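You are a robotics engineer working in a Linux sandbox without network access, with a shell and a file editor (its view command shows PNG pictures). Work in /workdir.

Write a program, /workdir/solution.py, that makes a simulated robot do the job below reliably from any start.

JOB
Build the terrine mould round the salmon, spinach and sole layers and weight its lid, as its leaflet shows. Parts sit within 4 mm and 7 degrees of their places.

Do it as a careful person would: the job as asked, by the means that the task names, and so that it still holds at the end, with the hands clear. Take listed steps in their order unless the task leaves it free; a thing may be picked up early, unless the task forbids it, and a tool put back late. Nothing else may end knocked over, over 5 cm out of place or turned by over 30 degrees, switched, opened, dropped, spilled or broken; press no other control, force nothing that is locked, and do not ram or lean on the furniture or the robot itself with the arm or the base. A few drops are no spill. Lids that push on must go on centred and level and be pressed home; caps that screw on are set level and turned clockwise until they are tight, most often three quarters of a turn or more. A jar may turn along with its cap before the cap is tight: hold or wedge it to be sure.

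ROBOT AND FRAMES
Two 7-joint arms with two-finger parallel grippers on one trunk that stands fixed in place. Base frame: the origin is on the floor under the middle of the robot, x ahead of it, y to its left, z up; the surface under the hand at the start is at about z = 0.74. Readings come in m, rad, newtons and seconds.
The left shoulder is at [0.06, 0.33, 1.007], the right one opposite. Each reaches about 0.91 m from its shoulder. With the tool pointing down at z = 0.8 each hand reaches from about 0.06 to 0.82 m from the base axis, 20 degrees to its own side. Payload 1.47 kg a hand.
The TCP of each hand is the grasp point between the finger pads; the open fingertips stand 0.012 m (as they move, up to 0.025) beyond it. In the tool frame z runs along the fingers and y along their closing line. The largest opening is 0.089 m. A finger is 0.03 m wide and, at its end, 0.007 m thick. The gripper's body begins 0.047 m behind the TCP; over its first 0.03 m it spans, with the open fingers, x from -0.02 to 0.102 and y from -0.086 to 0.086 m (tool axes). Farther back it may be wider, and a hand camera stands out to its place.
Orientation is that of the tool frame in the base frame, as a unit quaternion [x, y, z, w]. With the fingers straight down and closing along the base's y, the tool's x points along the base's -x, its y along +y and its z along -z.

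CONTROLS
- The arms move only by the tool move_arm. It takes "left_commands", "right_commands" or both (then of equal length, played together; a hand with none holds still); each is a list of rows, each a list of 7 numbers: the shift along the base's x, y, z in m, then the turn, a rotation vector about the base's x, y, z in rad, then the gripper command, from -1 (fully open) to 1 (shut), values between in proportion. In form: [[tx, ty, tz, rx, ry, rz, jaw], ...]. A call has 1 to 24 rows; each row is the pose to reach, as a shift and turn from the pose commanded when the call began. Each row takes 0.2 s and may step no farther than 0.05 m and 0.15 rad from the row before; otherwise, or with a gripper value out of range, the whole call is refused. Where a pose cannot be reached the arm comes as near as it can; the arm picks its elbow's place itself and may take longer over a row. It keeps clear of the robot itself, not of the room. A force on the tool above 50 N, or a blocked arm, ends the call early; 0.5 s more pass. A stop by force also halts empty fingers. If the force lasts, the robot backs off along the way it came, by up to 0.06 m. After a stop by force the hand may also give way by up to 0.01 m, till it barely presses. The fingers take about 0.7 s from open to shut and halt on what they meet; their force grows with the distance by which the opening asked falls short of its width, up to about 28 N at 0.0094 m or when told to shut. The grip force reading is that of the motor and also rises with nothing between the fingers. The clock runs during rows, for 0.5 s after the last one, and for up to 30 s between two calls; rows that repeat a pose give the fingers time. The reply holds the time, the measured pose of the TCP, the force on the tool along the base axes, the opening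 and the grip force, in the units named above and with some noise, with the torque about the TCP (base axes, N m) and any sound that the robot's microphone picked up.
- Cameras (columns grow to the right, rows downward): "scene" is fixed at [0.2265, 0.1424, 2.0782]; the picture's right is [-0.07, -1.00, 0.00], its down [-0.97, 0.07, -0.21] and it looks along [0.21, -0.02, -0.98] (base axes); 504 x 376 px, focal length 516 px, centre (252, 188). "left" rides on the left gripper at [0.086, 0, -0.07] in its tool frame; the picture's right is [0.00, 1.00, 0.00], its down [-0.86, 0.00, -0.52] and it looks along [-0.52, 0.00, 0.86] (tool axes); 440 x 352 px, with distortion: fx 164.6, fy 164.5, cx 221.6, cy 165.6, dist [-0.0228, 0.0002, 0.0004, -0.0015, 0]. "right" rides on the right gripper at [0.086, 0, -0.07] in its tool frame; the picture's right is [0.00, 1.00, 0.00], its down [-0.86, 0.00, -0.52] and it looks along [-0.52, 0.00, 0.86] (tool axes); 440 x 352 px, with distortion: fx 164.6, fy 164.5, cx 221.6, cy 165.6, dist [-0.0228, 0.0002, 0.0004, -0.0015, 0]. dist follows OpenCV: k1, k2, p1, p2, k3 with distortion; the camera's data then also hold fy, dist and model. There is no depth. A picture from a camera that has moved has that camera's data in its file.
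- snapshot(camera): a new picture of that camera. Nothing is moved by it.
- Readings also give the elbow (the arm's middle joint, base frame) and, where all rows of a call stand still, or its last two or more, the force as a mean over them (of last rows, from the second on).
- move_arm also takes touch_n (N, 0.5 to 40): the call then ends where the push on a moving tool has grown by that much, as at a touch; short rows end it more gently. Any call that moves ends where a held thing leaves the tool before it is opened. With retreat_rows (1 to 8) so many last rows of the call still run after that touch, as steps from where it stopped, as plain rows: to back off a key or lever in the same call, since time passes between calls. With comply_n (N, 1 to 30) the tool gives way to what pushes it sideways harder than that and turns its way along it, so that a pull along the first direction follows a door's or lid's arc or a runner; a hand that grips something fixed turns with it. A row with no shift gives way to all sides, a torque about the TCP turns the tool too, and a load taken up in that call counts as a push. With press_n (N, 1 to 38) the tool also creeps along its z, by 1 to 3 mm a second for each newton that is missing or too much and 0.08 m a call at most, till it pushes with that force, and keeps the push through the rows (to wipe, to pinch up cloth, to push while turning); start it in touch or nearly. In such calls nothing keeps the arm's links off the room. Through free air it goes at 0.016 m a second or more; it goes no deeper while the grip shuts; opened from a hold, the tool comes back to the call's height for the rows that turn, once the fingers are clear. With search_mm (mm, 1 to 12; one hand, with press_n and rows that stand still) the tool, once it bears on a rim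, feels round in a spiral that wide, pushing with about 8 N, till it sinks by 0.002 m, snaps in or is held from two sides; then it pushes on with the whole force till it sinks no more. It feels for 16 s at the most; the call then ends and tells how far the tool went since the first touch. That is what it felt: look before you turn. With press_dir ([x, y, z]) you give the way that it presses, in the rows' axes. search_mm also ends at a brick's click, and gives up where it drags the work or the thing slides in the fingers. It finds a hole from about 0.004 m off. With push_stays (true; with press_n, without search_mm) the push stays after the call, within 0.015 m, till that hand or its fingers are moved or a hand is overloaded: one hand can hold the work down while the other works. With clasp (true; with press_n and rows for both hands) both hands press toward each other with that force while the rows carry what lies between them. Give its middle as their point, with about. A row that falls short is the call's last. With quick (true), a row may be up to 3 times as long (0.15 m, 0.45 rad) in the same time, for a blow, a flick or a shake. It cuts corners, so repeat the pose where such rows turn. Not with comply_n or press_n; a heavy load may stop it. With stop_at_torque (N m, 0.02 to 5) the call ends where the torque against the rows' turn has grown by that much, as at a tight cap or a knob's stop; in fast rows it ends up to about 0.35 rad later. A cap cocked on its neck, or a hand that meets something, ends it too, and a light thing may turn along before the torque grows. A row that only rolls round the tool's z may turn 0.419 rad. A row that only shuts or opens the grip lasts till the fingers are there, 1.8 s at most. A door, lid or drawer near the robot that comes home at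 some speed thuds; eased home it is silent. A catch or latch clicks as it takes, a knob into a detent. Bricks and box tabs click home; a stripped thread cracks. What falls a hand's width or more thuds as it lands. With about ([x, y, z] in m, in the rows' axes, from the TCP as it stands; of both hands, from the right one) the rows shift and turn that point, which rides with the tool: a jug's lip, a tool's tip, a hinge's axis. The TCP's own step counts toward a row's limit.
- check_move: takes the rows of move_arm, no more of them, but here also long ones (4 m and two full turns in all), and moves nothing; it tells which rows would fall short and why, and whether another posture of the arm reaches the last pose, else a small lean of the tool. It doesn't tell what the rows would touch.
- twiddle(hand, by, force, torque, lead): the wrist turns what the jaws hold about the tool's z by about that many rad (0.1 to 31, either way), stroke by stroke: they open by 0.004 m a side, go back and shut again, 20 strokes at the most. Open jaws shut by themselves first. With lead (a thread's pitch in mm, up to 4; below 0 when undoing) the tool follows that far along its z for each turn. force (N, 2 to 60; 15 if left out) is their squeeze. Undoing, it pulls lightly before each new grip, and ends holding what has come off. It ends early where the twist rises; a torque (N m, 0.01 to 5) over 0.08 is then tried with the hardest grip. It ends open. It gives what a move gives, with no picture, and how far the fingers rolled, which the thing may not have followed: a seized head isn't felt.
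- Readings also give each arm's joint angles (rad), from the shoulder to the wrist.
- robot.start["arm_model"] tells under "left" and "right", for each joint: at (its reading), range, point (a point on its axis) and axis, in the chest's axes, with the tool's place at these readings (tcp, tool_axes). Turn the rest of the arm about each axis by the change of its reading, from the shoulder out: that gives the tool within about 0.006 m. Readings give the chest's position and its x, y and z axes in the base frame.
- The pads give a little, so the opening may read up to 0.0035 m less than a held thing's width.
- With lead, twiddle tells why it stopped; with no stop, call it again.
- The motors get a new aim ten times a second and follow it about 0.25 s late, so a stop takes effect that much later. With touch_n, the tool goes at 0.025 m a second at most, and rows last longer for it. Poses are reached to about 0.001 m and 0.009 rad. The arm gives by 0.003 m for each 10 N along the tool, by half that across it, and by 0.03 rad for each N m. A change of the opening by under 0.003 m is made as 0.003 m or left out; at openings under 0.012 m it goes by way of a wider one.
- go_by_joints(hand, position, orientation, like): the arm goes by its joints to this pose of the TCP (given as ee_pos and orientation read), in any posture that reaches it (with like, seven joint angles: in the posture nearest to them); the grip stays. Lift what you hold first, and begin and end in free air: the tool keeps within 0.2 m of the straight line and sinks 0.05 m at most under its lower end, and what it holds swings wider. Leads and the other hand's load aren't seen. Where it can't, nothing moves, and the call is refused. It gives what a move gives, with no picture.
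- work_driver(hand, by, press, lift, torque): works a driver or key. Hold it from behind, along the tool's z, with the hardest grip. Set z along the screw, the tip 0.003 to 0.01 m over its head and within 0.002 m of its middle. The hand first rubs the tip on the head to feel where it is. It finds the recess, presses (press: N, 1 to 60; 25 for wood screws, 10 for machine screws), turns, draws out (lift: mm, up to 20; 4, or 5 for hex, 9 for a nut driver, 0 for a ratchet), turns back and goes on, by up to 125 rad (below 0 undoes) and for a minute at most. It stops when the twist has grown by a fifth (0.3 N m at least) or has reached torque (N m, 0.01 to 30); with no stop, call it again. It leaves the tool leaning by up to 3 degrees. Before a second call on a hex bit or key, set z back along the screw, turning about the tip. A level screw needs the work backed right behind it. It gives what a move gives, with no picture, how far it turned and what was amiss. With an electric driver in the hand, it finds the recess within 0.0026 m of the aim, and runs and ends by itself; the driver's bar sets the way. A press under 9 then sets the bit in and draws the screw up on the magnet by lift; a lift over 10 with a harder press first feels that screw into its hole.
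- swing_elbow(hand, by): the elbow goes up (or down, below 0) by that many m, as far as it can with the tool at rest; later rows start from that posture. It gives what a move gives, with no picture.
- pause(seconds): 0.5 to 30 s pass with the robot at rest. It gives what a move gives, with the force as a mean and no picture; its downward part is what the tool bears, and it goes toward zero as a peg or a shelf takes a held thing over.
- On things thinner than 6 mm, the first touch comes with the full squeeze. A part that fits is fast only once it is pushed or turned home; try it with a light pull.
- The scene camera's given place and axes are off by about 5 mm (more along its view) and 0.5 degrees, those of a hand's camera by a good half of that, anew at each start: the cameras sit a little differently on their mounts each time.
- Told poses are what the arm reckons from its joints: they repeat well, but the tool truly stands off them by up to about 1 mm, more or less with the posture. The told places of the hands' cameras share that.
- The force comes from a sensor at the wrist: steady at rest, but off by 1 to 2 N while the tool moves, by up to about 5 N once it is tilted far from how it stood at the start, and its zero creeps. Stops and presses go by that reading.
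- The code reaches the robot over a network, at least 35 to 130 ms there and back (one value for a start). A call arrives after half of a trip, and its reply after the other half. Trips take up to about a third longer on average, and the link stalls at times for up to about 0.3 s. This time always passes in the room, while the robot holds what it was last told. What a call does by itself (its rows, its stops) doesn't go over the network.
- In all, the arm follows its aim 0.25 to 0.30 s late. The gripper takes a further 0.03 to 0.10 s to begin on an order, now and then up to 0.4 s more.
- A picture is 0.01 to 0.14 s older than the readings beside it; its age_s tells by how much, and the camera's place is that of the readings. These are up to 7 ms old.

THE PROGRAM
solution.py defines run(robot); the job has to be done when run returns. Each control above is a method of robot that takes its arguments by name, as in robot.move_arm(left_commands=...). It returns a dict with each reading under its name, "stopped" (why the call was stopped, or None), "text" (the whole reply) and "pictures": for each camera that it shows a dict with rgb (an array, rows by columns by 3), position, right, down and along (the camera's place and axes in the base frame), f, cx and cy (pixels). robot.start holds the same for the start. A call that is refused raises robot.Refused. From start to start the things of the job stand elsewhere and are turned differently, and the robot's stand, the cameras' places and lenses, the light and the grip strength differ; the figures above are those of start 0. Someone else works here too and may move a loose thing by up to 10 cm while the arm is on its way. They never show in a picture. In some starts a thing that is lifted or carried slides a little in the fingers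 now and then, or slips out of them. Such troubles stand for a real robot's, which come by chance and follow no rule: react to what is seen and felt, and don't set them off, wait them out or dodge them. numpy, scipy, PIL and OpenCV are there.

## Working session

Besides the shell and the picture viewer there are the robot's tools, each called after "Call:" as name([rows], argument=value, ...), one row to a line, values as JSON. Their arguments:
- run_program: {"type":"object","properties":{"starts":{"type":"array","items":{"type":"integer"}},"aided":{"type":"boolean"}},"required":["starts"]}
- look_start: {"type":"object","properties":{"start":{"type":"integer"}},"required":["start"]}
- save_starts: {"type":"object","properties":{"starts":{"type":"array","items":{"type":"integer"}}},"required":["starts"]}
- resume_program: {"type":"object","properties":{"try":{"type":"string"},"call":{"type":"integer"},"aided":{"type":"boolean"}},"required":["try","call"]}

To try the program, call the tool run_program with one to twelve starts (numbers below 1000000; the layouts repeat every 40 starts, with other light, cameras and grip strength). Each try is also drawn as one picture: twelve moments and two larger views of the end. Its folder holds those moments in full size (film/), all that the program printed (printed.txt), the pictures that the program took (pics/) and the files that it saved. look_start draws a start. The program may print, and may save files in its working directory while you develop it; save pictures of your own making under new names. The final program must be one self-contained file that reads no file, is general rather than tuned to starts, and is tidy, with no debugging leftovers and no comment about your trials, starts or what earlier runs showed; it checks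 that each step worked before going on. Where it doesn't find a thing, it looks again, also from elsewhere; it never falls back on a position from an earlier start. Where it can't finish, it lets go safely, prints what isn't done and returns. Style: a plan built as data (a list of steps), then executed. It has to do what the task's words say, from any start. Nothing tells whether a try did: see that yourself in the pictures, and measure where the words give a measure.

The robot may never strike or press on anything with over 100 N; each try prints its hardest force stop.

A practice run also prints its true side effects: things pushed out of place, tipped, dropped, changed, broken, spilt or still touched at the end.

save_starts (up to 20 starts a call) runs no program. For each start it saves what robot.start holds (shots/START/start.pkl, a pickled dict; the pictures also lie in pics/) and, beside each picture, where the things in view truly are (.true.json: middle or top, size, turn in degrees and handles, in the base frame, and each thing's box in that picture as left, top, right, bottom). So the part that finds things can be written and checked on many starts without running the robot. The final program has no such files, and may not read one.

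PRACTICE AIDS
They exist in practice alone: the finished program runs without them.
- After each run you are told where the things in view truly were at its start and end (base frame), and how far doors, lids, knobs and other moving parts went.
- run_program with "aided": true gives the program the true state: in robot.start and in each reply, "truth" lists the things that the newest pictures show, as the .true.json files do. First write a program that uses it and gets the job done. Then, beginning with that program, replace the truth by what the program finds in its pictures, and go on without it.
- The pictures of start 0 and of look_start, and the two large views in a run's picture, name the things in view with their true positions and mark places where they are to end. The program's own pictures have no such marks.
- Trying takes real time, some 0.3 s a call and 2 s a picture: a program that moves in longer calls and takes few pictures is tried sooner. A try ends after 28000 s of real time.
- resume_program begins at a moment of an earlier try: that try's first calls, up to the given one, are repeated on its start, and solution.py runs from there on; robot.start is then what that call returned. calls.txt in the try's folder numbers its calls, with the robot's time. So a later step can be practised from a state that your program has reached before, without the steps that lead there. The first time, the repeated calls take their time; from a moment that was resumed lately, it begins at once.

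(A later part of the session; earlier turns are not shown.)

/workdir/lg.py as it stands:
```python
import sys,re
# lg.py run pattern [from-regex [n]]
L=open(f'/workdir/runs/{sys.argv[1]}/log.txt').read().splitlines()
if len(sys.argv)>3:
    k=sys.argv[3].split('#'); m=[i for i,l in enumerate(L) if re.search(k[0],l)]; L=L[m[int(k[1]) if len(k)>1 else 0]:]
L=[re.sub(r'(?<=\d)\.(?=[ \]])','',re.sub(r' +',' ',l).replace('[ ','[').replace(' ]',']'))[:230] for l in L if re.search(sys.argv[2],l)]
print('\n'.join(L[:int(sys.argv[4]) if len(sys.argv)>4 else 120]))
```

Call:
run_program(starts=[8,30,17,19,22,23,24,25,26,27,28,31])

```text
start 8: the program ran to its end; ended at 673 s after 397 calls; force stops 0; side effects: none; picture: runs/019_start8/film.png
truly, at the start (base frame, m): mould base middle [0.618, -0.016, 0.749], turned 88.0 degrees; long wall middle [0.648, 0.251, 0.785], turned -87.0 degrees; end wall middle [0.598, 0.294, 0.785], turned -87.0 degrees; wall clamp middle [0.459, 0.143, 0.757], turned -132.0 degrees; long wall middle [0.696, 0.254, 0.785], turned -87.0 degrees; end wall middle [0.602, 0.204, 0.785], turned -87.0 degrees; wall clamp middle [0.741, 0.081, 0.757], turned 157.0 degrees; salmon layer middle [0.558, -0.275, 0.752], turned -86.0 degrees; spinach layer middle [0.636, -0.27, 0.752], turned -86.0 degrees; sole layer middle [0.48, -0.28, 0.752], turned -86.0 degrees; press lid middle [0.474, -0.088, 0.759], turned -110.0 degrees; press weight middle [0.76, -0.015, 0.755], turned 80.0 degrees; press weight middle [0.473, 0.035, 0.755], turned -53.0 degrees; draining rack middle [0.624, 0.25, 0.75], turned -87.0 degrees; fillet tray middle [0.558, -0.275, 0.744], turned -86.0 degrees; wire rack middle [0.506, 0.49, 0.755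], turned -90.0 degrees
truly, at the end (base frame, m): mould base middle [0.618, -0.016, 0.749], turned 88.0 degrees; long wall middle [0.589, -0.016, 0.785], turned 88.0 degrees; end wall middle [0.614, -0.091, 0.785], turned 178.0 degrees; wall clamp middle [0.622, 0.058, 0.817], turned -92.0 degrees; long wall middle [0.647, -0.018, 0.785], turned -92.0 degrees; end wall middle [0.622, 0.057, 0.785], turned 178.0 degrees; wall clamp middle [0.615, -0.092, 0.817], turned 88.0 degrees; press lid middle [0.618, -0.017, 0.827], turned -92.0 degrees; press weight middle [0.619, 0.02, 0.833], turned 176.0 degrees; press weight middle [0.617, -0.055, 0.833], turned -3.0 degrees; wire rack middle [0.506, 0.49, 0.755], turned -90.0 degrees; wood chip cup middle [0.474, 0.637, 0.75], turned -90.0 degrees; spirit burner middle [0.556, 0.637, 0.758], turned -90.0 degrees; fillet tray middle [0.558, -0.275, 0.744], turned -86.0 degrees; drip plate middle [0.666, 0.495, 0.757], turned -90.0 degrees; draining rack middle [0.624, 0.25, 0.75], turned -87.0 degrees
The mould is built.

start 30: the program ran to its end; ended at 713 s after 415 calls; force stops 0; side effects: none; picture: runs/019_start30/film.png
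truly, at the start (base frame, m): mould base middle [0.655, -0.019, 0.749], turned -86.0 degrees; long wall middle [0.61, 0.261, 0.785], turned -84.0 degrees; end wall middle [0.558, 0.301, 0.785], turned -84.0 degrees; wall clamp middle [0.466, 0.29, 0.749], turned -152.0 degrees; long wall middle [0.658, 0.266, 0.785], turned -84.0 degrees; end wall middle [0.567, 0.211, 0.785], turned -84.0 degrees; wall clamp middle [0.746, 0.14, 0.757], turned -53.0 degrees; salmon layer middle [0.566, -0.278, 0.752], turned -92.0 degrees; spinach layer middle [0.644, -0.281, 0.752], turned -92.0 degrees; sole layer middle [0.488, -0.275, 0.752], turned -92.0 degrees; press lid middle [0.473, -0.05, 0.759], turned -65.0 degrees; press weight middle [0.755, -0.102, 0.755], turned 0.0 degrees; press weight middle [0.551, 0.069, 0.755], turned -150.0 degrees; draining rack middle [0.586, 0.259, 0.75], turned -84.0 degrees; wire rack middle [0.506, 0.49, 0.755], turned -90.0 degrees; fillet tray middle [0.566, -0.278, 0.744], turned -92.0 degrees
truly, at the end (base frame, m): mould base middle [0.655, -0.019, 0.749], turned -86.0 degrees; long wall middle [0.626, -0.021, 0.785], turned 94.0 degrees; end wall middle [0.661, -0.094, 0.785], turned -176.0 degrees; wall clamp middle [0.66, -0.094, 0.817], turned -86.0 degrees; long wall middle [0.684, -0.017, 0.785], turned 94.0 degrees; end wall middle [0.649, 0.055, 0.785], turned -176.0 degrees; wall clamp middle [0.65, 0.055, 0.817], turned -86.0 degrees; press lid middle [0.655, -0.019, 0.827], turned 95.0 degrees; press weight middle [0.658, -0.057, 0.833], turned 117.0 degrees; press weight middle [0.653, 0.017, 0.833], turned 176.0 degrees; wire rack middle [0.506, 0.49, 0.755], turned -90.0 degrees; wood chip cup middle [0.474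, 0.637, 0.75], turned -90.0 degrees; spirit burner middle [0.556, 0.637, 0.758], turned -90.0 degrees; fillet tray middle [0.566, -0.278, 0.744], turned -92.0 degrees; drip plate middle [0.666, 0.495, 0.757], turned -90.0 degrees; draining rack middle [0.586, 0.259, 0.75], turned -84.0 degrees
The mould is built.

start 17: the program ran to its end; ended at 707 s after 401 calls; force stops 0; side effects: none; picture: runs/019_start17/film.png
truly, at the start (base frame, m): mould base middle [0.569, 0.024, 0.749], turned -92.0 degrees; long wall middle [0.52, 0.265, 0.785], turned -90.0 degrees; end wall middle [0.472, 0.31, 0.785], turned -90.0 degrees; wall clamp middle [0.344, 0.376, 0.757], turned 81.0 degrees; long wall middle [0.568, 0.265, 0.785], turned -90.0 degrees; end wall middle [0.472, 0.22, 0.785], turned -90.0 degrees; wall clamp middle [0.691, 0.318, 0.757], turned -131.0 degrees; salmon layer middle [0.46, -0.211, 0.752], turned -99.0 degrees; spinach layer middle [0.537, -0.223, 0.752], turned -99.0 degrees; sole layer middle [0.383, -0.198, 0.752], turned -99.0 degrees; press lid middle [0.41, -0.006, 0.759], turned 48.0 degrees; press weight middle [0.672, -0.037, 0.755], turned 130.0 degrees; press weight middle [0.67, 0.22, 0.755], turned -107.0 degrees; fillet tray middle [0.46, -0.211, 0.744], turned -99.0 degrees; draining rack middle [0.496, 0.265, 0.75], turned -90.0 degrees; wire rack middle [0.406, 0.54, 0.755], turned -90.0 degrees
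truly, at the end (base frame, m): mould base middle [0.569, 0.024, 0.749], turned -92.0 degrees; long wall middle [0.54, 0.025, 0.785], turned 88.0 degrees; end wall middle [0.566, -0.05, 0.785], turned 178.0 degrees; wall clamp middle [0.566, -0.05, 0.817], turned 88.0 degrees; long wall middle [0.598, 0.023, 0.785], turned -92.0 degrees; end wall middle [0.571, 0.098, 0.785], turned 178.0 degrees; wall clamp middle [0.571, 0.098, 0.817], turned -92.0 degrees; press lid middle [0.569, 0.025, 0.827], turned 88.0 degrees; press weight middle [0.568, -0.012, 0.833], turned 22.0 degrees; press weight middle [0.571, 0.062, 0.833], turned 162.0 degrees; wire rack middle [0.406, 0.54, 0.755], turned -90.0 degrees; drip plate middle [0.566, 0.545, 0.757], turned -90.0 degrees; wood chip cup middle [0.374, 0.687, 0.75], turned -90.0 degrees; draining rack middle [0.496, 0.265, 0.75], turned -90.0 degrees; fillet tray middle [0.46, -0.211, 0.744], turned -99.0 degrees; press ram middle [0.561, -0.678, 0.789], turned -90.0 degrees
The mould is built.

start 19: the program ran to its end; ended at 729 s after 426 calls; force stops 0; side effects: none; picture: runs/019_start19/film.png
truly, at the start (base frame, m): mould base middle [0.586, 0.075, 0.749], turned -90.0 degrees; long wall middle [0.653, 0.347, 0.785], turned -88.0 degrees; end wall middle [0.604, 0.391, 0.785], turned -88.0 degrees; wall clamp middle [0.423, 0.359, 0.757], turned -33.0 degrees; long wall middle [0.701, 0.349, 0.785], turned -88.0 degrees; end wall middle [0.606, 0.301, 0.785], turned -88.0 degrees; wall clamp middle [0.49, 0.142, 0.757], turned -21.0 degrees; salmon layer middle [0.62, -0.177, 0.752], turned -93.0 degrees; spinach layer middle [0.698, -0.18, 0.752], turned -93.0 degrees;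 sole layer middle [0.542, -0.173, 0.752], turned -93.0 degrees; press lid middle [0.42, 0.109, 0.759], turned -81.0 degrees; press weight middle [0.72, 0.096, 0.755], turned 139.0 degrees; press weight middle [0.693, -0.037, 0.755], turned -112.0 degrees; fillet tray middle [0.62, -0.177, 0.744], turned -93.0 degrees; draining rack middle [0.629, 0.347, 0.75], turned -88.0 degrees
truly, at the end (base frame, m): mould base middle [0.586, 0.075, 0.749], turned -90.0 degrees; long wall middle [0.557, 0.075, 0.785], turned 90.0 degrees; end wall middle [0.586, 0.001, 0.785], turned -180.0 degrees; wall clamp middle [0.586, 0.15, 0.817], turned 90.0 degrees; long wall middle [0.615, 0.075, 0.785], turned -90.0 degrees; end wall middle [0.586, 0.15, 0.785], turned 180.0 degrees; wall clamp middle [0.586, 0.0, 0.817], turned -90.0 degrees; press lid middle [0.587, 0.076, 0.827], turned -90.0 degrees; press weight middle [0.587, 0.038, 0.833], turned -128.0 degrees; press weight middle [0.587, 0.114, 0.833], turned -174.0 degrees; wire rack middle [0.456, 0.59, 0.755], turned -90.0 degrees; drip plate middle [0.616, 0.595, 0.757], turned -90.0 degrees; wood chip cup middle [0.424, 0.737, 0.75], turned -90.0 degrees; press ram middle [0.611, -0.628, 0.789], turned -90.0 degrees; draining rack middle [0.629, 0.347, 0.75], turned -88.0 degrees; spirit burner middle [0.506, 0.737, 0.758], turned -90.0 degrees
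Once more: the weight is not where it was
The mould is built.

start 22: the program ran to its end; ended at 811 s after 477 calls; force stops 0; side effects: none; picture: runs/019_start22/film.png
truly, at the start (base frame, m): mould base middle [0.589, 0.016, 0.749], turned -91.0 degrees; long wall middle [0.57, 0.265, 0.785], turned -90.0 degrees; end wall middle [0.522, 0.31, 0.785], turned -90.0 degrees; wall clamp middle [0.407, 0.143, 0.757], turned -65.0 degrees; long wall middle [0.618, 0.265, 0.785], turned -90.0 degrees; end wall middle [0.522, 0.22, 0.785], turned -90.0 degrees; wall clamp middle [0.652, 0.408, 0.757], turned -172.0 degrees; salmon layer middle [0.558, -0.226, 0.752], turned -89.0 degrees; spinach layer middle [0.636, -0.226, 0.752], turned -89.0 degrees; sole layer middle [0.48, -0.227, 0.752], turned -89.0 degrees; press lid middle [0.476, 0.001, 0.759], turned -84.0 degrees; press weight middle [0.751, 0.079, 0.755], turned -162.0 degrees; press weight middle [0.751, -0.113, 0.755], turned 83.0 degrees; fillet tray middle [0.558, -0.226, 0.744], turned -89.0 degrees; draining rack middle [0.546, 0.265, 0.75], turned -90.0 degrees
truly, at the end (base frame, m): mould base middle [0.589, 0.016, 0.749], turned -91.0 degrees; long wall middle [0.56, 0.016, 0.785], turned 89.0 degrees; end wall middle [0.588, -0.059, 0.785], turned 179.0 degrees; wall clamp middle [0.588, -0.059, 0.817], turned 89.0 degrees; long wall middle [0.618, 0.015, 0.785], turned -91.0 degrees; end wall middle [0.591, 0.091, 0.785], turned 179.0 degrees; wall clamp middle [0.59, 0.091, 0.817], turned -91.0 degrees; press lid middle [0.59, 0.015, 0.827], turned -91.0 degrees; press weight middle [0.591, 0.052, 0.833], turned -55.0 degrees; press weight middle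 [0.589, -0.022, 0.833], turned -167.0 degrees; wire rack middle [0.456, 0.54, 0.755], turned -90.0 degrees; drip plate middle [0.616, 0.545, 0.757], turned -90.0 degrees; spirit burner middle [0.506, 0.687, 0.758], turned -90.0 degrees; draining rack middle [0.546, 0.265, 0.75], turned -90.0 degrees; fillet tray middle [0.558, -0.226, 0.744], turned -89.0 degrees; press ram middle [0.611, -0.678, 0.789], turned -90.0 degrees
Once more: the weight is not seen in its place
The mould is built.

start 23: the program ran to its end; ended at 741 s after 449 calls; force stops 0; side effects: none; picture: runs/019_start23/film.png
truly, at the start (base frame, m): mould base middle [0.527, 0.084, 0.749], turned 93.0 degrees; long wall middle [0.52, 0.315, 0.785], turned -90.0 degrees; end wall middle [0.472, 0.36, 0.785], turned -90.0 degrees; wall clamp middle [0.337, 0.19, 0.757], turned -103.0 degrees; long wall middle [0.568, 0.315, 0.785], turned -90.0 degrees; end wall middle [0.472, 0.27, 0.785], turned -90.0 degrees; wall clamp middle [0.325, 0.056, 0.757], turned -165.0 degrees; salmon layer middle [0.488, -0.135, 0.752], turned -89.0 degrees; spinach layer middle [0.566, -0.133, 0.752], turned -89.0 degrees; sole layer middle [0.41, -0.136, 0.752], turned -89.0 degrees; press lid middle [0.399, 0.071, 0.759], turned -106.0 degrees; press weight middle [0.635, 0.352, 0.755], turned -162.0 degrees; press weight middle [0.646, 0.141, 0.755], turned -88.0 degrees; fillet tray middle [0.488, -0.135, 0.744], turned -89.0 degrees; draining rack middle [0.496, 0.315, 0.75], turned -90.0 degrees
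truly, at the end (base frame, m): mould base middle [0.527, 0.084, 0.749], turned 93.0 degrees; long wall middle [0.498, 0.082, 0.785], turned 93.0 degrees; end wall middle [0.532, 0.01, 0.785], turned -176.0 degrees; wall clamp middle [0.523, 0.158, 0.817], turned -86.0 degrees; long wall middle [0.556, 0.086, 0.785], turned -86.0 degrees; end wall middle [0.523, 0.158, 0.785], turned -176.0 degrees; wall clamp middle [0.532, 0.009, 0.817], turned -86.0 degrees; press lid middle [0.528, 0.085, 0.827], turned -86.0 degrees; press weight middle [0.53, 0.047, 0.833], turned 139.0 degrees; press weight middle [0.525, 0.122, 0.833], turned 6.0 degrees; wire rack middle [0.406, 0.59, 0.755], turned -90.0 degrees; draining rack middle [0.496, 0.315, 0.75], turned -90.0 degrees; drip plate middle [0.566, 0.595, 0.757], turned -90.0 degrees; press ram middle [0.561, -0.628, 0.789], turned -90.0 degrees; strainer basket middle [0.681, -0.584, 0.781], turned -90.0 degrees; fillet tray middle [0.488, -0.135, 0.744], turned -89.0 degrees
The mould is built.

start 24: the program ran to its end; ended at 906 s after 508 calls; force stops 0; side effects: none; picture: runs/019_start24/film.png
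truly, at the start (base frame, m): mould base middle [0.644, 0.025, 0.749], turned -93.0 degrees; long wall middle [0.615, 0.274, 0.785], turned -91.0 degrees; end wall middle [0.568, 0.32, 0.785], turned -91.0 degrees; wall clamp middle [0.449, 0.361, 0.757], turned 148.0 degrees; long wall middle [0.663, 0.273, 0.785], turned -91.0 degrees; end wall middle [0.566, 0.23, 0.785], turned -91.0 degrees; wall clamp middle [0.432, 0.233, 0.757], turned 164.0 degrees; salmon layer middle [0.629, -0.196, 0.752], turned -94.0 degrees; spinach layer middle [0.707, -0.201, 0.752], turned -94.0 degrees; sole layer middle [0.551, -0.19, 0.752], turned -94.0 degrees; press lid middle [0.493, 0.056, 0.759], turned -124.0 degrees; press weight middle [0.781, 0.001, 0.755], turned 170.0 degrees; press weight middle [0.776, 0.132, 0.755], turned 74.0 degrees; draining rack middle [0.591, 0.274, 0.75], turned -91.0 degrees; wire rack middle [0.506, 0.54, 0.755], turned -90.0 degrees; drip plate middle [0.666, 0.545, 0.757], turned -90.0 degrees
truly, at the end (base frame, m): mould base middle [0.644, 0.025, 0.749], turned -93.0 degrees; long wall middle [0.615, 0.027, 0.785], turned 87.0 degrees; end wall middle [0.641, -0.049, 0.785], turned 177.0 degrees; wall clamp middle [0.648, 0.1, 0.817], turned -93.0 degrees; long wall middle [0.673, 0.023, 0.785], turned 87.0 degrees; end wall middle [0.649, 0.1, 0.785], turned 177.0 degrees; wall clamp middle [0.641, -0.049, 0.817], turned -93.0 degrees; press lid middle [0.645, 0.026, 0.827], turned -93.0 degrees; press weight middle [0.648, 0.064, 0.833], turned -118.0 degrees; press weight middle [0.644, -0.011, 0.833], turned -12.0 degrees; wire rack middle [0.506, 0.54, 0.755], turned -90.0 degrees; draining rack middle [0.591, 0.274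, 0.75], turned -91.0 degrees; drip plate middle [0.666, 0.545, 0.757], turned -90.0 degrees
Once more: the right arm was stopped: stopped in row 5 (right hand): the held thing left the tool; the commanded pose is now the measured one
Once more: the right arm was stopped: stopped in row 3 (right hand): the held thing left the tool; the commanded pose is now the measured one
The mould is built.

start 25: the program ran to its end; ended at 765 s after 455 calls; force stops 0; side effects: none; picture: runs/019_start25/film.png
truly, at the start (base frame, m): mould base middle [0.643, -0.022, 0.749], turned -97.0 degrees; long wall middle [0.617, 0.243, 0.785], turned -101.0 degrees; end wall middle [0.579, 0.296, 0.785], turned -101.0 degrees; wall clamp middle [0.439, 0.139, 0.757], turned -155.0 degrees; long wall middle [0.664, 0.233, 0.785], turned -101.0 degrees; end wall middle [0.561, 0.208, 0.785], turned -101.0 degrees; wall clamp middle [0.508, 0.138, 0.761], turned 149.0 degrees; salmon layer middle [0.581, -0.243, 0.752], turned -89.0 degrees; spinach layer middle [0.659, -0.241, 0.752], turned -89.0 degrees; sole layer middle [0.503, -0.244, 0.752], turned -89.0 degrees; press lid middle [0.495, -0.008, 0.759], turned -91.0 degrees; press weight middle [0.75, 0.082, 0.755], turned -66.0 degrees; press weight middle [0.764, 0.001, 0.755], turned -30.0 degrees; fillet tray middle [0.581, -0.243, 0.744], turned -89.0 degrees; draining rack middle [0.593, 0.248, 0.75], turned -101.0 degrees
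truly, at the end (base frame, m): mould base middle [0.643, -0.022, 0.749], turned -97.0 degrees; long wall middle [0.615, -0.019, 0.785], turned 83.0 degrees; end wall middle [0.634, -0.096, 0.785], turned 173.0 degrees; wall clamp middle [0.653, 0.052, 0.817], turned -97.0 degrees; long wall middle [0.672, -0.026, 0.785], turned 83.0 degrees; end wall middle [0.653, 0.052, 0.785], turned 173.0 degrees; wall clamp middle [0.635, -0.096, 0.817], turned -96.0 degrees; press lid middle [0.644, -0.022, 0.827], turned -97.0 degrees; press weight middle [0.648, 0.015, 0.833], turned -177.0 degrees; press weight middle [0.639, -0.06, 0.833], turned -120.0 degrees; wire rack middle [0.506, 0.49, 0.755], turned -90.0 degrees; wood chip cup middle [0.474, 0.637, 0.75], turned -90.0 degrees; spirit burner middle [0.556, 0.637, 0.758], turned -90.0 degrees; drip plate middle [0.666, 0.495, 0.757], turned -90.0 degrees; fillet tray middle [0.581, -0.243, 0.744], turned -89.0 degrees; draining rack middle [0.593, 0.248, 0.75], turned -101.0 degrees
Once more: the sole layer is not where it was
The mould is built.

start 26: the program ran to its end; ended at 743 s after 434 calls; force stops 0; side effects: none; picture: runs/019_start26/film.png
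truly, at the start (base frame, m): mould base middle [0.685, 0.031, 0.749], turned -90.0 degrees; long wall middle [0.655, 0.251, 0.785], turned -90.0 degrees; end wall middle [0.607, 0.296, 0.785], turned -90.0 degrees; wall clamp middle [0.485, 0.127, 0.757], turned -28.0 degrees; long wall middle [0.703, 0.251, 0.785], turned -90.0 degrees; end wall middle [0.607, 0.206, 0.785], turned -90.0 degrees; wall clamp middle [0.533, 0.404, 0.757], turned -55.0 degrees; salmon layer middle [0.671, -0.208, 0.752], turned -79.0 degrees; spinach layer middle [0.748, -0.194, 0.752], turned -79.0 degrees; sole layer middle [0.594, -0.223, 0.752], turned -79.0 degrees; press lid middle [0.552, -0.005, 0.759], turned -131.0 degrees; press weight middle [0.786, 0.193, 0.755], turned 11.0 degrees; press weight middle [0.803, 0.123, 0.755], turned -175.0 degrees; fillet tray middle [0.671, -0.208, 0.744], turned -79.0 degrees; draining rack middle [0.631, 0.251, 0.75], turned -90.0 degrees
truly, at the end (base frame, m): mould base middle [0.685, 0.031, 0.749], turned -90.0 degrees; long wall middle [0.656, 0.031, 0.785], turned 90.0 degrees; end wall middle [0.686, -0.044, 0.785], turned -180.0 degrees; wall clamp middle [0.684, -0.044, 0.817], turned 90.0 degrees; long wall middle [0.714, 0.031, 0.785], turned 90.0 degrees; end wall middle [0.684, 0.105, 0.785], turned 180.0 degrees; wall clamp middle [0.684, 0.105, 0.817], turned 90.0 degrees; press lid middle [0.686, 0.031, 0.827], turned 90.0 degrees; press weight middle [0.686, 0.069, 0.833], turned -94.0 degrees; press weight middle [0.685, -0.006, 0.833], turned 103.0 degrees; wire rack middle [0.556, 0.54, 0.755], turned -90.0 degrees; wood chip cup middle [0.524, 0.687, 0.75], turned -90.0 degrees; spirit burner middle [0.606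, 0.687, 0.758], turned -90.0 degrees; draining rack middle [0.631, 0.251, 0.75], turned -90.0 degrees; drip plate middle [0.716, 0.545, 0.757], turned -90.0 degrees
The mould is built.

start 27: the program ran to its end; ended at 725 s after 431 calls; force stops 0; side effects: none; picture: runs/019_start27/film.png
truly, at the start (base frame, m): mould base middle [0.56, 0.065, 0.749], turned -90.0 degrees; long wall middle [0.52, 0.315, 0.785], turned -90.0 degrees; end wall middle [0.472, 0.36, 0.785], turned -90.0 degrees; wall clamp middle [0.37, 0.094, 0.757], turned 25.0 degrees; long wall middle [0.568, 0.315, 0.785], turned -90.0 degrees; end wall middle [0.472, 0.27, 0.785], turned -90.0 degrees; wall clamp middle [0.684, 0.268, 0.757], turned 44.0 degrees; salmon layer middle [0.523, -0.182, 0.752], turned -91.0 degrees; spinach layer middle [0.601, -0.184, 0.752], turned -91.0 degrees; sole layer middle [0.445, -0.181, 0.752], turned -91.0 degrees; press lid middle [0.454, 0.109, 0.759], turned -86.0 degrees; press weight middle [0.343, 0.213, 0.755], turned -49.0 degrees; press weight middle [0.695, -0.039, 0.755], turned 49.0 degrees; fillet tray middle [0.523, -0.182, 0.744], turned -91.0 degrees; draining rack middle [0.496, 0.315, 0.75], turned -90.0 degrees; wire rack middle [0.406, 0.59, 0.755], turned -90.0 degrees
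truly, at the end (base frame, m): mould base middle [0.56, 0.065, 0.749], turned -90.0 degrees; long wall middle [0.531, 0.064, 0.785], turned 91.0 degrees; end wall middle [0.561, -0.009, 0.785], turned -180.0 degrees; wall clamp middle [0.56, 0.139, 0.817], turned 90.0 degrees; long wall middle [0.589, 0.065, 0.785], turned -90.0 degrees; end wall middle [0.56, 0.14, 0.785], turned -180.0 degrees; wall clamp middle [0.561, -0.01, 0.817], turned 90.0 degrees; press lid middle [0.561, 0.065, 0.827], turned -90.0 degrees; press weight middle [0.562, 0.102, 0.833], turned 4.0 degrees; press weight middle [0.562, 0.027, 0.833], turned -41.0 degrees; wire rack middle [0.406, 0.59, 0.755], turned -90.0 degrees; draining rack middle [0.496, 0.315, 0.75], turned -90.0 degrees; drip plate middle [0.566, 0.595, 0.757], turned -90.0 degrees; press ram middle [0.561, -0.628, 0.789], turned -90.0 degrees; fillet tray middle [0.523, -0.182, 0.744], turned -91.0 degrees; strainer basket middle [0.681, -0.584, 0.781], turned -90.0 degrees
Once more: the left arm was stopped: stopped in row 3 (left hand): the held thing left the tool; the commanded pose is now the measured one
The mould is built.

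start 28: the program ran to its end; ended at 815 s after 386 calls; force stops 0; side effects: none; picture: runs/019_start28/film.png
truly, at the start (base frame, m): mould base middle [0.518, 0.02, 0.749], turned -91.0 degrees; long wall middle [0.49, 0.249, 0.785], turned -89.0 degrees; end wall middle [0.442, 0.293, 0.785], turned -89.0 degrees; wall clamp middle [0.628, 0.277, 0.757], turned -78.0 degrees; long wall middle [0.538, 0.249, 0.785], turned -89.0 degrees; end wall middle [0.443, 0.203, 0.785], turned -89.0 degrees; wall clamp middle [0.341, 0.227, 0.757], turned 173.0 degrees; salmon layer middle [0.467, -0.211, 0.752], turned -81.0 degrees; spinach layer middle [0.544, -0.199, 0.752], turned -81.0 degrees; sole layer middle [0.39, -0.222, 0.752], turned -81.0 degrees; press lid middle [0.382, 0.007, 0.759], turned -122.0 degrees; press weight middle [0.691, 0.064, 0.755], turned 73.0 degrees; press weight middle [0.674, -0.021, 0.755], turned -36.0 degrees; draining rack middle [0.466, 0.248, 0.75], turned -89.0 degrees; fillet tray middle [0.467, -0.211, 0.744], turned -81.0 degrees; wire rack middle [0.406, 0.54, 0.755], turned -90.0 degrees
truly, at the end (base frame, m): mould base middle [0.518, 0.02, 0.749], turned -91.0 degrees; long wall middle [0.547, 0.019, 0.785], turned 89.0 degrees; end wall middle [0.557, 0.164, 0.75], turned -49.0 degrees; wall clamp middle [0.628, 0.277, 0.757], turned -78.0 degrees; long wall middle [0.489, 0.02, 0.785], turned -91.0 degrees; end wall middle [0.519, 0.095, 0.785], turned -1.0 degrees; wall clamp middle [0.341, 0.227, 0.757], turned 173.0 degrees; sole layer middle [0.518, 0.019, 0.8], turned -90.0 degrees; press lid middle [0.382, 0.007, 0.759], turned -122.0 degrees; press weight middle [0.691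, 0.064, 0.755], turned 73.0 degrees; press weight middle [0.674, -0.021, 0.755], turned -36.0 degrees; wire rack middle [0.406, 0.54, 0.755], turned -90.0 degrees; drip plate middle [0.566, 0.545, 0.757], turned -90.0 degrees; draining rack middle [0.466, 0.248, 0.75], turned -89.0 degrees; fillet tray middle [0.467, -0.211, 0.744], turned -81.0 degrees; press ram middle [0.561, -0.678, 0.789], turned -90.0 degrees
Once more: the long wall is not in the fingers
Once more: the long wall is not where it was
Once more: the end wall is not where it was
Once more: the end wall is not seen in its place
Once more: the end wall is not where it was
Stopped, as no grip takes the end wall to its place. Not done: end wall, clamp, lid, weight

start 31: the program ran to its end; ended at 676 s after 398 calls; force stops 0; side effects: none; picture: runs/019_start31/film.png
truly, at the start (base frame, m): mould base middle [0.588, -0.034, 0.749], turned -87.0 degrees; long wall middle [0.559, 0.233, 0.785], turned -93.0 degrees; end wall middle [0.514, 0.281, 0.785], turned -93.0 degrees; wall clamp middle [0.69, 0.167, 0.757], turned -31.0 degrees; long wall middle [0.607, 0.23, 0.785], turned -93.0 degrees; end wall middle [0.509, 0.191, 0.785], turned -93.0 degrees; wall clamp middle [0.384, 0.171, 0.757], turned -130.0 degrees; salmon layer middle [0.598, -0.269, 0.752], turned -97.0 degrees; spinach layer middle [0.675, -0.278, 0.752], turned -97.0 degrees; sole layer middle [0.52, -0.26, 0.752], turned -97.0 degrees; press lid middle [0.418, 0.025, 0.759], turned -68.0 degrees; press weight middle [0.715, 0.066, 0.755], turned 24.0 degrees; press weight middle [0.728, -0.068, 0.755], turned -125.0 degrees; draining rack middle [0.535, 0.234, 0.75], turned -93.0 degrees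; fillet tray middle [0.598, -0.269, 0.744], turned -97.0 degrees; wire rack middle [0.456, 0.49, 0.755], turned -90.0 degrees
truly, at the end (base frame, m): mould base middle [0.588, -0.034, 0.749], turned -87.0 degrees; long wall middle [0.559, -0.035, 0.785], turned 93.0 degrees; end wall middle [0.586, 0.041, 0.785], turned -177.0 degrees; wall clamp middle [0.592, -0.108, 0.817], turned 93.0 degrees; long wall middle [0.617, -0.032, 0.785], turned -87.0 degrees; end wall middle [0.592, -0.108, 0.785], turned -177.0 degrees; wall clamp middle [0.584, 0.041, 0.817], turned -87.0 degrees; press lid middle [0.588, -0.034, 0.827], turned -87.0 degrees; press weight middle [0.59, -0.071, 0.833], turned 103.0 degrees; press weight middle [0.586, 0.004, 0.833], turned -32.0 degrees; wire rack middle [0.456, 0.49, 0.755], turned -90.0 degrees; wood chip cup middle [0.424, 0.637, 0.75], turned -90.0 degrees; drip plate middle [0.616, 0.495, 0.757], turned -90.0 degrees; draining rack middle [0.535, 0.234, 0.75], turned -93.0 degrees; fillet tray middle [0.598, -0.269, 0.744], turned -97.0 degrees; press ram middle [0.611, -0.728, 0.789], turned -90.0 degrees
The mould is built.
```

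```bash
cd /workdir && python3 lg.py 019_start28 '^(?!  (look|off|candidate))' 'CHOOSE long wall#0' 150 | cut -c1-200
```

```text
CHOOSE long wall [395.6 247.4 748.3] [0 -29.1 8] left cost 0.9 tilt 0 depth 17 lean 0.0 at [0 0 74]
 move l 2 [444.9 19.9 869.7] err [-0.5 -0.6 -0.1] [1 -1 0] F [0.6 0.1 -0.2] w 24.0/0.1 t 200.6 
 move l 5 [444.9 19.9 945.1] err [0.1 -0.6 0.5] [1 -1 0] F [0.4 0.3 0] w 24.0/0.1 t 202.2 
 joints l [395 303.4 945] err [1 -0.2 0.3] q [0.1 -0.4 -0 2.5 0 1 -1.5] t 205.4 
 move l 3 [395 303.4 889.8] err [-0.3 -0.4 0.2] [0 5 4] F [0.6 0 -0.1] w 24.0/0.0 t 206.5 
sight long wall [395.5 246 748.3] [-0.1 -1.4 0] [0 0.4 2.9] 0.49
 move l 3 [395.6 246.5 889.8] err [-0.1 -0.7 0.2] [0 1 -2] F [0.4 0.1 -0.1] w 24.0/0.1 t 207.9 
 move l 4 [395.6 246.6 852.8] err [0.7 0.1 -0.2] [0 1 1] F [0.4 -0.1 -0.2] w 24.0/0.0 t 209.3 
sight long wall [395.5 246.3 748.5] [0.1 0.3 0.1] [0 1.1 1.7] 0.42
 move l 8 [395.8 246.8 833] err [-0.6 0.1 -0.2] [0 0 -1] F [0.6 0 0] w 24.0/0.0 t 211.7 
 move l 3 [395.8 246.8 830] err [-0.3 0.1 0.2] [0 0 -1] F [0.6 0 0] w 24.0/0.1 t 212.9 
 move l 2 [395.8 246.8 830] err [-0.3 0.1 0.2] [0 0 -1] F [0.5 -0.2 0.1] w 0.0/18.4 t 214.1 
TROUBLE the long wall is not in the fingers
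 move l 2 [395.8 246.8 830] err [-0.3 0.1 0.2] [0 0 -1] F [0.6 -0.1 0.1] w 16.0/0.0 t 215.4 
 move l 5 [395.8 246.9 855] err [0.1 0.1 0.2] [0 0 -1] F [0.5 0.1 -0.1] w 16.0/0.0 t 217.0 
 move l 3 [395.9 247.1 890] err [-0.7 0.2 -0.7] [0 0 -1] F [0.6 -0.1 -0.1] w 16.0/0.1 t 218.2 
 move l 2 [395.9 247.1 890] err [-0.6 0.1 -0.7] [0 0 -1] F [0.4 -0.1 0] w 88.8/0.0 t 219.7 
 move l 4 [395.9 247.1 945.7] err [-0.4 0 0.6] [0 -3 -1] F [0.6 0.1 0] w 88.8/0.0 t 221.1 
 joints l [539.6 63.5 945] err [1.3 -0.5 -0.4] q [0.4 0.3 0.2 1.8 -0 1.1 -2.6] t 223.4 
 move l 17 [471.4 27.4 945] err [0.1 0.4 0.5] [-2 1 -5] F [0.7 0 0] w 88.8/0.0 t 227.4 
 move l 17 [522 -30.8 945] err [0.5 0 -0.2] [-5 3 3] F [0.6 0.1 0] w 88.8/0.1 t 231.4 
mould [519.4 18.5 740] [0.1 0.4 -0.5] [0.1 -1.6 -7.5] 0.69
 move l 2 [522.2 -30.4 944.8] err [0 -0.2 0.2] [-1 0 1] F [0.7 0.1 -0.1] w 88.8/0.1 t 233.1 
 joints l [398.4 295.7 945] err [0.7 0.1 -0.2] q [0.6 -0.5 -0.4 2.5 -0.2 1.1 -2.5] t 237.9 
 move l 17 [346.7 238.4 945] err [0.3 -0.2 0.3] [-4 2 3] F [0.6 0.1 -0.1] w 88.8/0.0 t 241.9 
 move l 17 [414.3 201.2 945] err [-0 -0.2 0.1] [-5 2 0] F [0.5 0.1 -0.1] w 88.8/0.0 t 246.0 
locate long wall [492.2 247.8 785.6] tilt 0 91 0.45

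CHOOSE long wall [443.6 247.9 748.3] [0 29.1 8] left cost 0.9 tilt 0 depth 17 lean 0.0 at [0 0 74]
 move l 2 [414.3 200.8 945.2] err [-0.1 0 -0.1] [-1 0 -1] F [0.8 0 -0.2] w 23.7/0.1 t 277.6 
 joints l [443 303.9 945] err [1.6 -0.3 -0.1] q [0.1 -0.3 -0.1 2.4 -0 1 -1.5] t 281.2 
 move l 3 [443 303.9 889.8] err [-0.6 -0.5 0.4] [4 3 1] F [0.7 0 0] w 23.7/0.0 t 282.3 
sight long wall [443.6 248.2 748.2] [0.1 0.4 -0] [-0 0 7.5] 0.37
TROUBLE the long wall is not where it was
 move l 2 [442.7 303.6 890.1] err [0 -0.1 0.4] [2 0 1] F [0.8 -0.3 -0.2] w 23.7/0.1 t 283.5 
 move l 5 [442.8 303.6 915.1] err [-0.3 0.1 0.5] [2 0 1] F [0.9 -0.2 -0.4] w 23.7/0.1 t 285.1 
 move l 3 [442.9 303.7 950.1] err [-0.3 0.8 -0.2] [2 0 1] F [0.8 -0.1 -0.2] w 23.7/0.1 t 286.3 
 move l 2 [442.9 303.7 950.1] err [-0.2 0.7 -0] [2 0 1] F [0.9 0 -0.4] w 88.8/0.1 t 287.6 
 joints l [539.2 63.6 945] err [1.3 -0.4 0.2] q [0.4 0.3 0.2 1.7 -0 1.1 -2.6] t 289.8 
 move l 17 [471 27.6 945] err [-0 0.2 0.3] [2 6 0] F [0.8 0 -0.3] w 88.8/0.0 t 293.8 
 move l 17 [521.5 -30.7 945] err [-0 0.6 -0.1] [1 2 0] F [0.9 -0.1 -0.2] w 88.8/0.1 t 297.8 
mould [519.3 18.6 740.1] [0.1 0.1 0.1] [-0.3 -0.7 0.6] 0.7
 move l 2 [521.5 -30.1 945] err [-0.1 0 0.1] [0 0 -2] F [0.8 -0.1 -0.1] w 88.8/0.0 t 299.7 
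 joints l [445 297.3 945] err [0.7 -0.3 -0] q [0.4 -0.3 -0.3 2.4 -0.1 1 -2.6] t 304.5 
 move l 17 [395.3 238.3 945] err [-0.1 -0.1 0] [-4 0 -1] F [0.9 -0.3 -0.4] w 88.8/0.0 t 308.6 
 move l 17 [464.1 203.3 945] err [0.6 0.2 -0.2] [1 3 -3] F [0.6 -0.3 -0.4] w 88.8/0.0 t 312.6 
locate long wall [540.2 248.5 785.5] tilt 0 91 0.51

CHOOSE long wall [492.4 247.8 748.6] [0 -29.1 8] left cost 0.9 tilt 0 depth 17 lean 0.0 at [0 0 74]
 move l 2 [464.4 203.4 944.7] err [-0 0.1 -0.1] [0 0 -1] F [0.9 -0.4 -0.4] w 24.3/0.1 t 344.0 
 joints l [491.8 304 945] err [0.6 0.1 -0.2] q [0.1 -0.1 -0 2.2 -0 1 -1.5] t 347.7 
 move l 3 [491.8 304 890.1] err [0.7 0 -0.1] [0 1 6] F [1.1 -0.2 -0.2] w 24.3/0.1 t 348.9 
sight long wall [491.7 248 748.7] [-0.8 0.2 0.1] [1.6 8.9 2.1] 0.88
 move l 3 [491.8 247.9 890.2] err [-0.3 -0.7 0.3] [-1 1 2] F [0.7 -0.1 -0.3] w 24.3/0.0 t 350.2 
 move l 4 [491.9 247.8 853.2] err [-0.5 0.7 0.2] [-1 1 2] F [0.8 -0.5 -0.3] w 24.3/0.0 t 351.6 
sight long wall [491.7 248 748.7] [0 -0 0] [-2 0.7 -0.2] 0.74
 move l 8 [491.9 248 833.2] err [0.6 -0.5 0.2] [1 0 3] F [0.9 -0.4 -0.1] w 24.3/0.0 t 354.1 
 move l 4 [491.9 248 830.2] err [0.5 -0.4 0.3] [1 0 3] F [0.7 -0.3 -0.1] w 24.3/0.0 t 355.4 
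 move l 2 [491.9 248 830.2] err [0.2 -0.7 0.2] [3 -3 0] F [0.6 -1 -0.3] w 4.0/21.2 t 356.8 
slip [0.3 0.2 0] [1.8 3.8 1.4] w 4.0/21.2
 move l 4 [492 247.7 850.2] err [-0.4 -0.1 -0.2] [0 -1 1] F [0.8 -0.4 -1.7] w 4.0/21.2 t 358.2 
 move l 5 [492 247.7 928.5] err [-0.3 0.4 0.3] [0 -1 1] F [0.8 -0.2 -1.9] w 4.0/20.9 t 359.8 
 move l 20 [535.3 71.1 928.3] err [0.2 0.1 0.1] [0 3 1] F [0.9 -0.2 -2.2] w 4.0/21.4 t 364.4 
 move l 7 [548.3 18.2 928.3] err [0.1 -0.1 0.3] [1 5 0] F [0.8 -0.3 -2] w 4.0/21.4 t 366.3 
 move l 2 [548.3 18.2 914.6] err [0.5 0 0.1] [1 5 -2] F [0.9 -0.3 -1.9] w 4.0/21.9 t 367.3 
load long wall 12.5 0.58/0.56
mould [520.1 19.5 740.4] [0.9 -0.8 0.3] [0.8 1.6 5.4] 0.77
 move l 3 [551.6 16.3 909.4] err [0.4 0 0.3] [2 1 1] F [0.8 -0.3 -1.8] w 4.0/21.2 t 369.0 
load long wall 12.0 0.62/0.58
mould [520 19.3 740.1] [-0.2 0 -0.2] [-0.3 0.3 1.1] 0.75
 move l 4 [551.6 16.2 905.6] err [-0.4 -0.5 -0.2] [2 1 0] F [0.9 -0.3 -1.9] w 4.0/21.4 t 370.8 
 move l 11 [551.6 16.2 899.1] err [-0.6 -0.2 -0.1] [2 1 0] F [1.1 -0.4 -1.8] w 4.0/21.2 t 373.6 
 move l 15 [551.6 16.2 857.6] err [-0.3 -0.3 -0.1] [2 1 0] F [1 -0.4 -2.1] w 4.0/20.8 t 377.1 
entry 61 (0, 0) False height 15.9
load long wall 11.5 0.72/0.41
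mould [519.6 18.6 740.5] [-0.7 0.4 0.4] [-0.4 -0.1 0.7] 0.83
 move l 5 [548.9 15.5 857.5] err [-0.7 -0 0.1] [-3 -1 4] F [1.1 -0.5 -2] w 4.0/21.3 t 379.2 
 move l 6 [549 19 857.5] err [-0.2 0.1 0] [-3 -1 4] F [1.2 -0.3 -1.8] w 4.0/21.4 t 380.9 
 move l 2 [548.7 18.5 857.5] err [-0.3 0.2 0.3] [4 -9 -5] F [1.1 -0.5 -2] w 4.0/21.3 t 381.9 
load long wall 11.5 0.73/0.37
mould [519.7 19 740.2] [0.4 -0.1 -0.3] [-0 -0.2 0.3] 0.73
 move l 4 [548.8 18.9 854.2] err [0.1 -0.3 -0.1] [-2 -3 4] F [1.2 -0.4 -1.9] w 4.0/21.5 t 383.6 
 move l 11 [548.8 18.9 847.7] err [0.4 -0.2 2.6] [-3 -1 4] F [1.3 -0.2 -2] w 4.0/21.2 t 386.0 stopped in row 9 (left hand): TOUCH; the c
entry 10 (0, 0) True height 9.1
 move l 3 [548.8 18.9 855.3] err [0.3 -0.1 0.7] [0 -1 4] F [0.9 -0.3 -2.1] w 4.0/21.5 t 387.1 
 move l 2 [548.8 18.9 857.2] err [0.2 0.2 0.3] [0 -1 4] F [0.9 -0.3 -2] w 4.0/21.4 t 388.1 
load long wall 11.5 0.69/0.42
mould [519.8 18.9 740.2] [-0.2 -0.1 0.1] [-0.3 0.2 -0.3] 0.79
 move l 4 [548.9 18.8 854.2] err [0.1 0 -0.2] [0 -1 4] F [0.9 -0.6 -2] w 4.0/21.1 t 390.0 
 move l 11 [548.9 18.8 847.7] err [0.4 -0.2 0] [0 -1 4] F [1.1 -0.4 -2.1] w 4.0/21.3 t 392.7 
entry 10 (0, 0) None height 6.5
 move l 3 [548.9 18.8 844.2] err [0.1 -0.1 0.2] [0 -1 4] F [1 -0.2 -1.6] w 4.0/20.9 t 393.9 
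 move l 10 [548.9 18.8 838.2] err [0.4 -0.3 5] [0 -1 4] F [0.9 -0.4 -0.3] w 4.0/20.9 t 395.2 stopped in row 4 (left hand): TOUCH; the c
seat True height 2.0
 move l 2 [548.9 18.8 843.3] err [0.4 -0.3 -0] [0 -1 4] F [0.8 -0.3 -0.1] w 16.0/0.2 t 396.4 
 move l 5 [548.9 18.8 868.3] err [-0 -0.4 0] [0 -1 4] F [0.9 -0.2 -0.4] w 16.0/0.1 t 397.9 
 move l 3 [548.9 18.8 903.3] err [-0.4 -0.5 -0.1] [0 -1 4] F [0.9 -0.4 -0.2] w 16.0/0.1 t 399.1 
 move l 15 [444.8 20 873.4] err [-0.1 0.1 0] [6 -2 -7] F [1 -0.4 -0.1] w 16.0/0.2 t 402.8 
mould [519.8 19.1 740.3] [0.2 0 0] [-0.5 -0.1 0.1] 0.69
INSPECT long wall 0.69 [0.8 -0.4 1 4.1] top -0.2 -1.0 1.20/0.79

CHOOSE long wall [540.4 248.6 748.5] [0 29.1 8] left cost 0.9 tilt 0 depth 17 lean 0.0 at [0 0 74]
 move l 2 [444.9 20.1 873.3] err [0.1 0 0] [2 -1 -1] F [0.9 -0.4 -0.3] w 24.0/0.0 t 405.5 
 move l 4 [444.9 20.1 945] err [0 -0.1 0.5] [2 -3 -1] F [0.9 -0.5 -0.1] w 24.0/0.1 t 406.9 
 joints l [539.9 304.8 945] err [1 -0.3 0] q [0 0.1 0 2 0 1 -1.5] t 410.1 
 move l 3 [539.9 304.8 890] err [0.2 0.4 0.1] [1 4 2] F [1 -0.4 -0.3] w 24.0/0.1 t 411.3 
sight long wall [539.8 248.6 748.6] [-0.7 0.1 0.1] [5.7 5.5 0.9] 0.9
 move l 3 [539.6 248.1 890.1] err [0.3 -0.6 0.7] [7 -5 -2] F [1 -0.5 -0.3] w 24.0/0.1 t 412.7 
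 move l 4 [539.5 248 853.1] err [-0.4 -0 0.6] [7 -2 -2] F [1 -0.7 -0.2] w 24.0/0.1 t 414.0 
sight long wall [540.1 248.7 748.5] [0.3 0.1 -0] [-6 -1.3 0.9] 0.77
 move l 8 [539.7 248.7 833] err [0.3 -0.7 -0] [0 -2 -3] F [1.1 -0.5 -0.3] w 24.0/0.0 t 416.6 
 move l 3 [539.8 248.7 830] err [0.5 -0.7 -0.4] [0 -2 -3] F [1 -0.5 -0.3] w 24.0/0.0 t 417.7 
 move l 2 [539.8 248.7 830] err [0.3 -0.7 -0.3] [0 1 0] F [0.4 -0.6 0.1] w 4.0/21.2 t 418.9 
slip [0.7 0.5 0.2] [-0.2 -0.7 1.8] w 4.0/21.2
 move l 4 [540.1 248.2 849.9] err [0.5 0.3 -0] [1 -2 -1] F [0.9 -0.4 -1.9] w 4.0/21.3 t 420.4 
 move l 5 [540.1 248.2 928.9] err [-0.1 0.1 0.7] [1 -2 -1] F [0.9 -0.4 -1.8] w 4.0/21.1 t 421.9 
 move l 9 [490.6 18.9 928.9] err [-0.1 0.2 0.4] [-1 0 4] F [1.1 -0.4 -1.7] w 4.0/21.0 t 424.3 
 move l 2 [490.6 18.9 914.5] err [0.1 0.2 0] [-1 0 4] F [1 -0.5 -1.6] w 4.0/20.7 t 425.2 
load long wall -0.5 0.63/0.46
mould [518.9 18.4 740] [-0.7 0.9 -0.2] [1.5 0.3 -0.7] 0.8
 move l 6 [487.3 21.3 896.3] err [-0 0.2 -0.1] [-2 0 -4] F [1 -0.5 -1.7] w 4.0/21.3 t 427.6 
load long wall 0.5 0.68/0.45
mould [518.9 18.2 740.1] [-0.3 0 0] [-0 0.6 0.3] 0.76
 move l 3 [487.3 21 893.4] err [-0.5 -0.1 0.3] [-2 0 -4] F [1 -0.3 -1.6] w 4.0/20.8 t 429.3 
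 move l 11 [487.3 21 886.9] err [-0.1 -0.3 0.3] [-1 -1 -4] F [1.1 -0.2 -1.6] w 4.0/21.1 t 432.1 
 move l 15 [487.3 21 845.4] err [0.4 -0.2 0.2] [-2 0 -4] F [1.1 -0.2 -1.7] w 4.0/20.4 t 435.7 
entry 61 (0, 0) False height 16.2
load long wall 0.0 0.77/0.43
mould [519.1 18.5 740.3] [0.4 -0.2 0.2] [0.5 0.1 1.2] 0.73
 move l 5 [489.8 21.3 845.6] err [-0.3 0.5 0] [-1 1 3] F [0.9 -0.3 -1.7] w 4.0/21.4 t 437.8 
 move l 7 [489.8 17.8 845.6] err [0 0.8 -0.6] [4 0 6] F [0.9 1.1 -1.9] w 4.0/21.6 t 439.7 
 move l 2 [490 18.3 845.6] err [-0.3 0.2 0.2] [4 0 0] F [1.1 -0.3 -1.8] w 4.0/21.9 t 440.7 
load long wall 0.0 0.77/0.43
mould [519 18.7 740.4] [0.2 0.1 0.1] [0.2 0.2 -0.4] 0.71
 move l 4 [489.9 18.5 842.7] err [-0.2 0.1 -0.3] [4 0 1] F [1 -0.2 -1.9] w 4.0/21.4 t 442.4 
 move l 11 [489.9 18.5 836.2] err [0.1 0 -0.3] [4 0 1] F [1.2 -0.3 -1.6] w 4.0/21.6 t 445.2 
entry 10 (0, 0) None height 6.2
 move l 2 [489.9 18.5 835.7] err [0.3 0.1 -0.3] [4 0 1] F [1.1 -0.3 -1.7] w 4.0/20.7 t 446.2 
seat False height 5.7
 move l 2 [489.9 18.5 835.7] err [0.3 0.1 -0.3] [4 0 1] F [1.2 -0.5 -0.2] w 16.0/0.1 t 447.3 
 move l 5 [489.9 18.4 860.7] err [-0.4 0.1 -0.5] [4 0 1] F [1 -0.4 -0.2] w 16.0/0.1 t 448.9 
 move l 3 [489.9 18.3 895.7] err [-0.4 0.3 0.2] [4 0 1] F [1 -0.1 -0.5] w 16.0/0.0 t 450.1 
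 move l 15 [444 19.8 877.4] err [0.2 0.4 -0.6] [2 0 3] F [1.2 -0.2 -0.2] w 16.0/0.0 t 453.7 
mould [519.7 18.7 740] [0 -0.7 -0.4] [-1.9 -0.5 1.5] 0.64
INSPECT long wall 0.71 [-0.1 0.4 0.8 4.8] top 0.6 -1.0 1.38/0.92
INSPECT long wall 0.64 [0.5 0.2 1.1 6.9] top -0.3 -1.0 1.48/0.66

CHOOSE end wall [491.1 293.4 747.9] [74.5 0 8] left cost 0.9 tilt 0 depth 23 lean 0.0 at [0 0 74]
 move l 2 [444.3 20.3 877.1] err [-0 -0 -0.2] [1 0 -1] F [1.1 -0.2 0] w 24.0/0.0 t 458.0 
 move l 4 [444.3 20.3 945.2] err [-0 -0.1 0] [1 -2 1] F [1.1 -0.1 -0.3] w 24.0/0.1 t 459.3 
```

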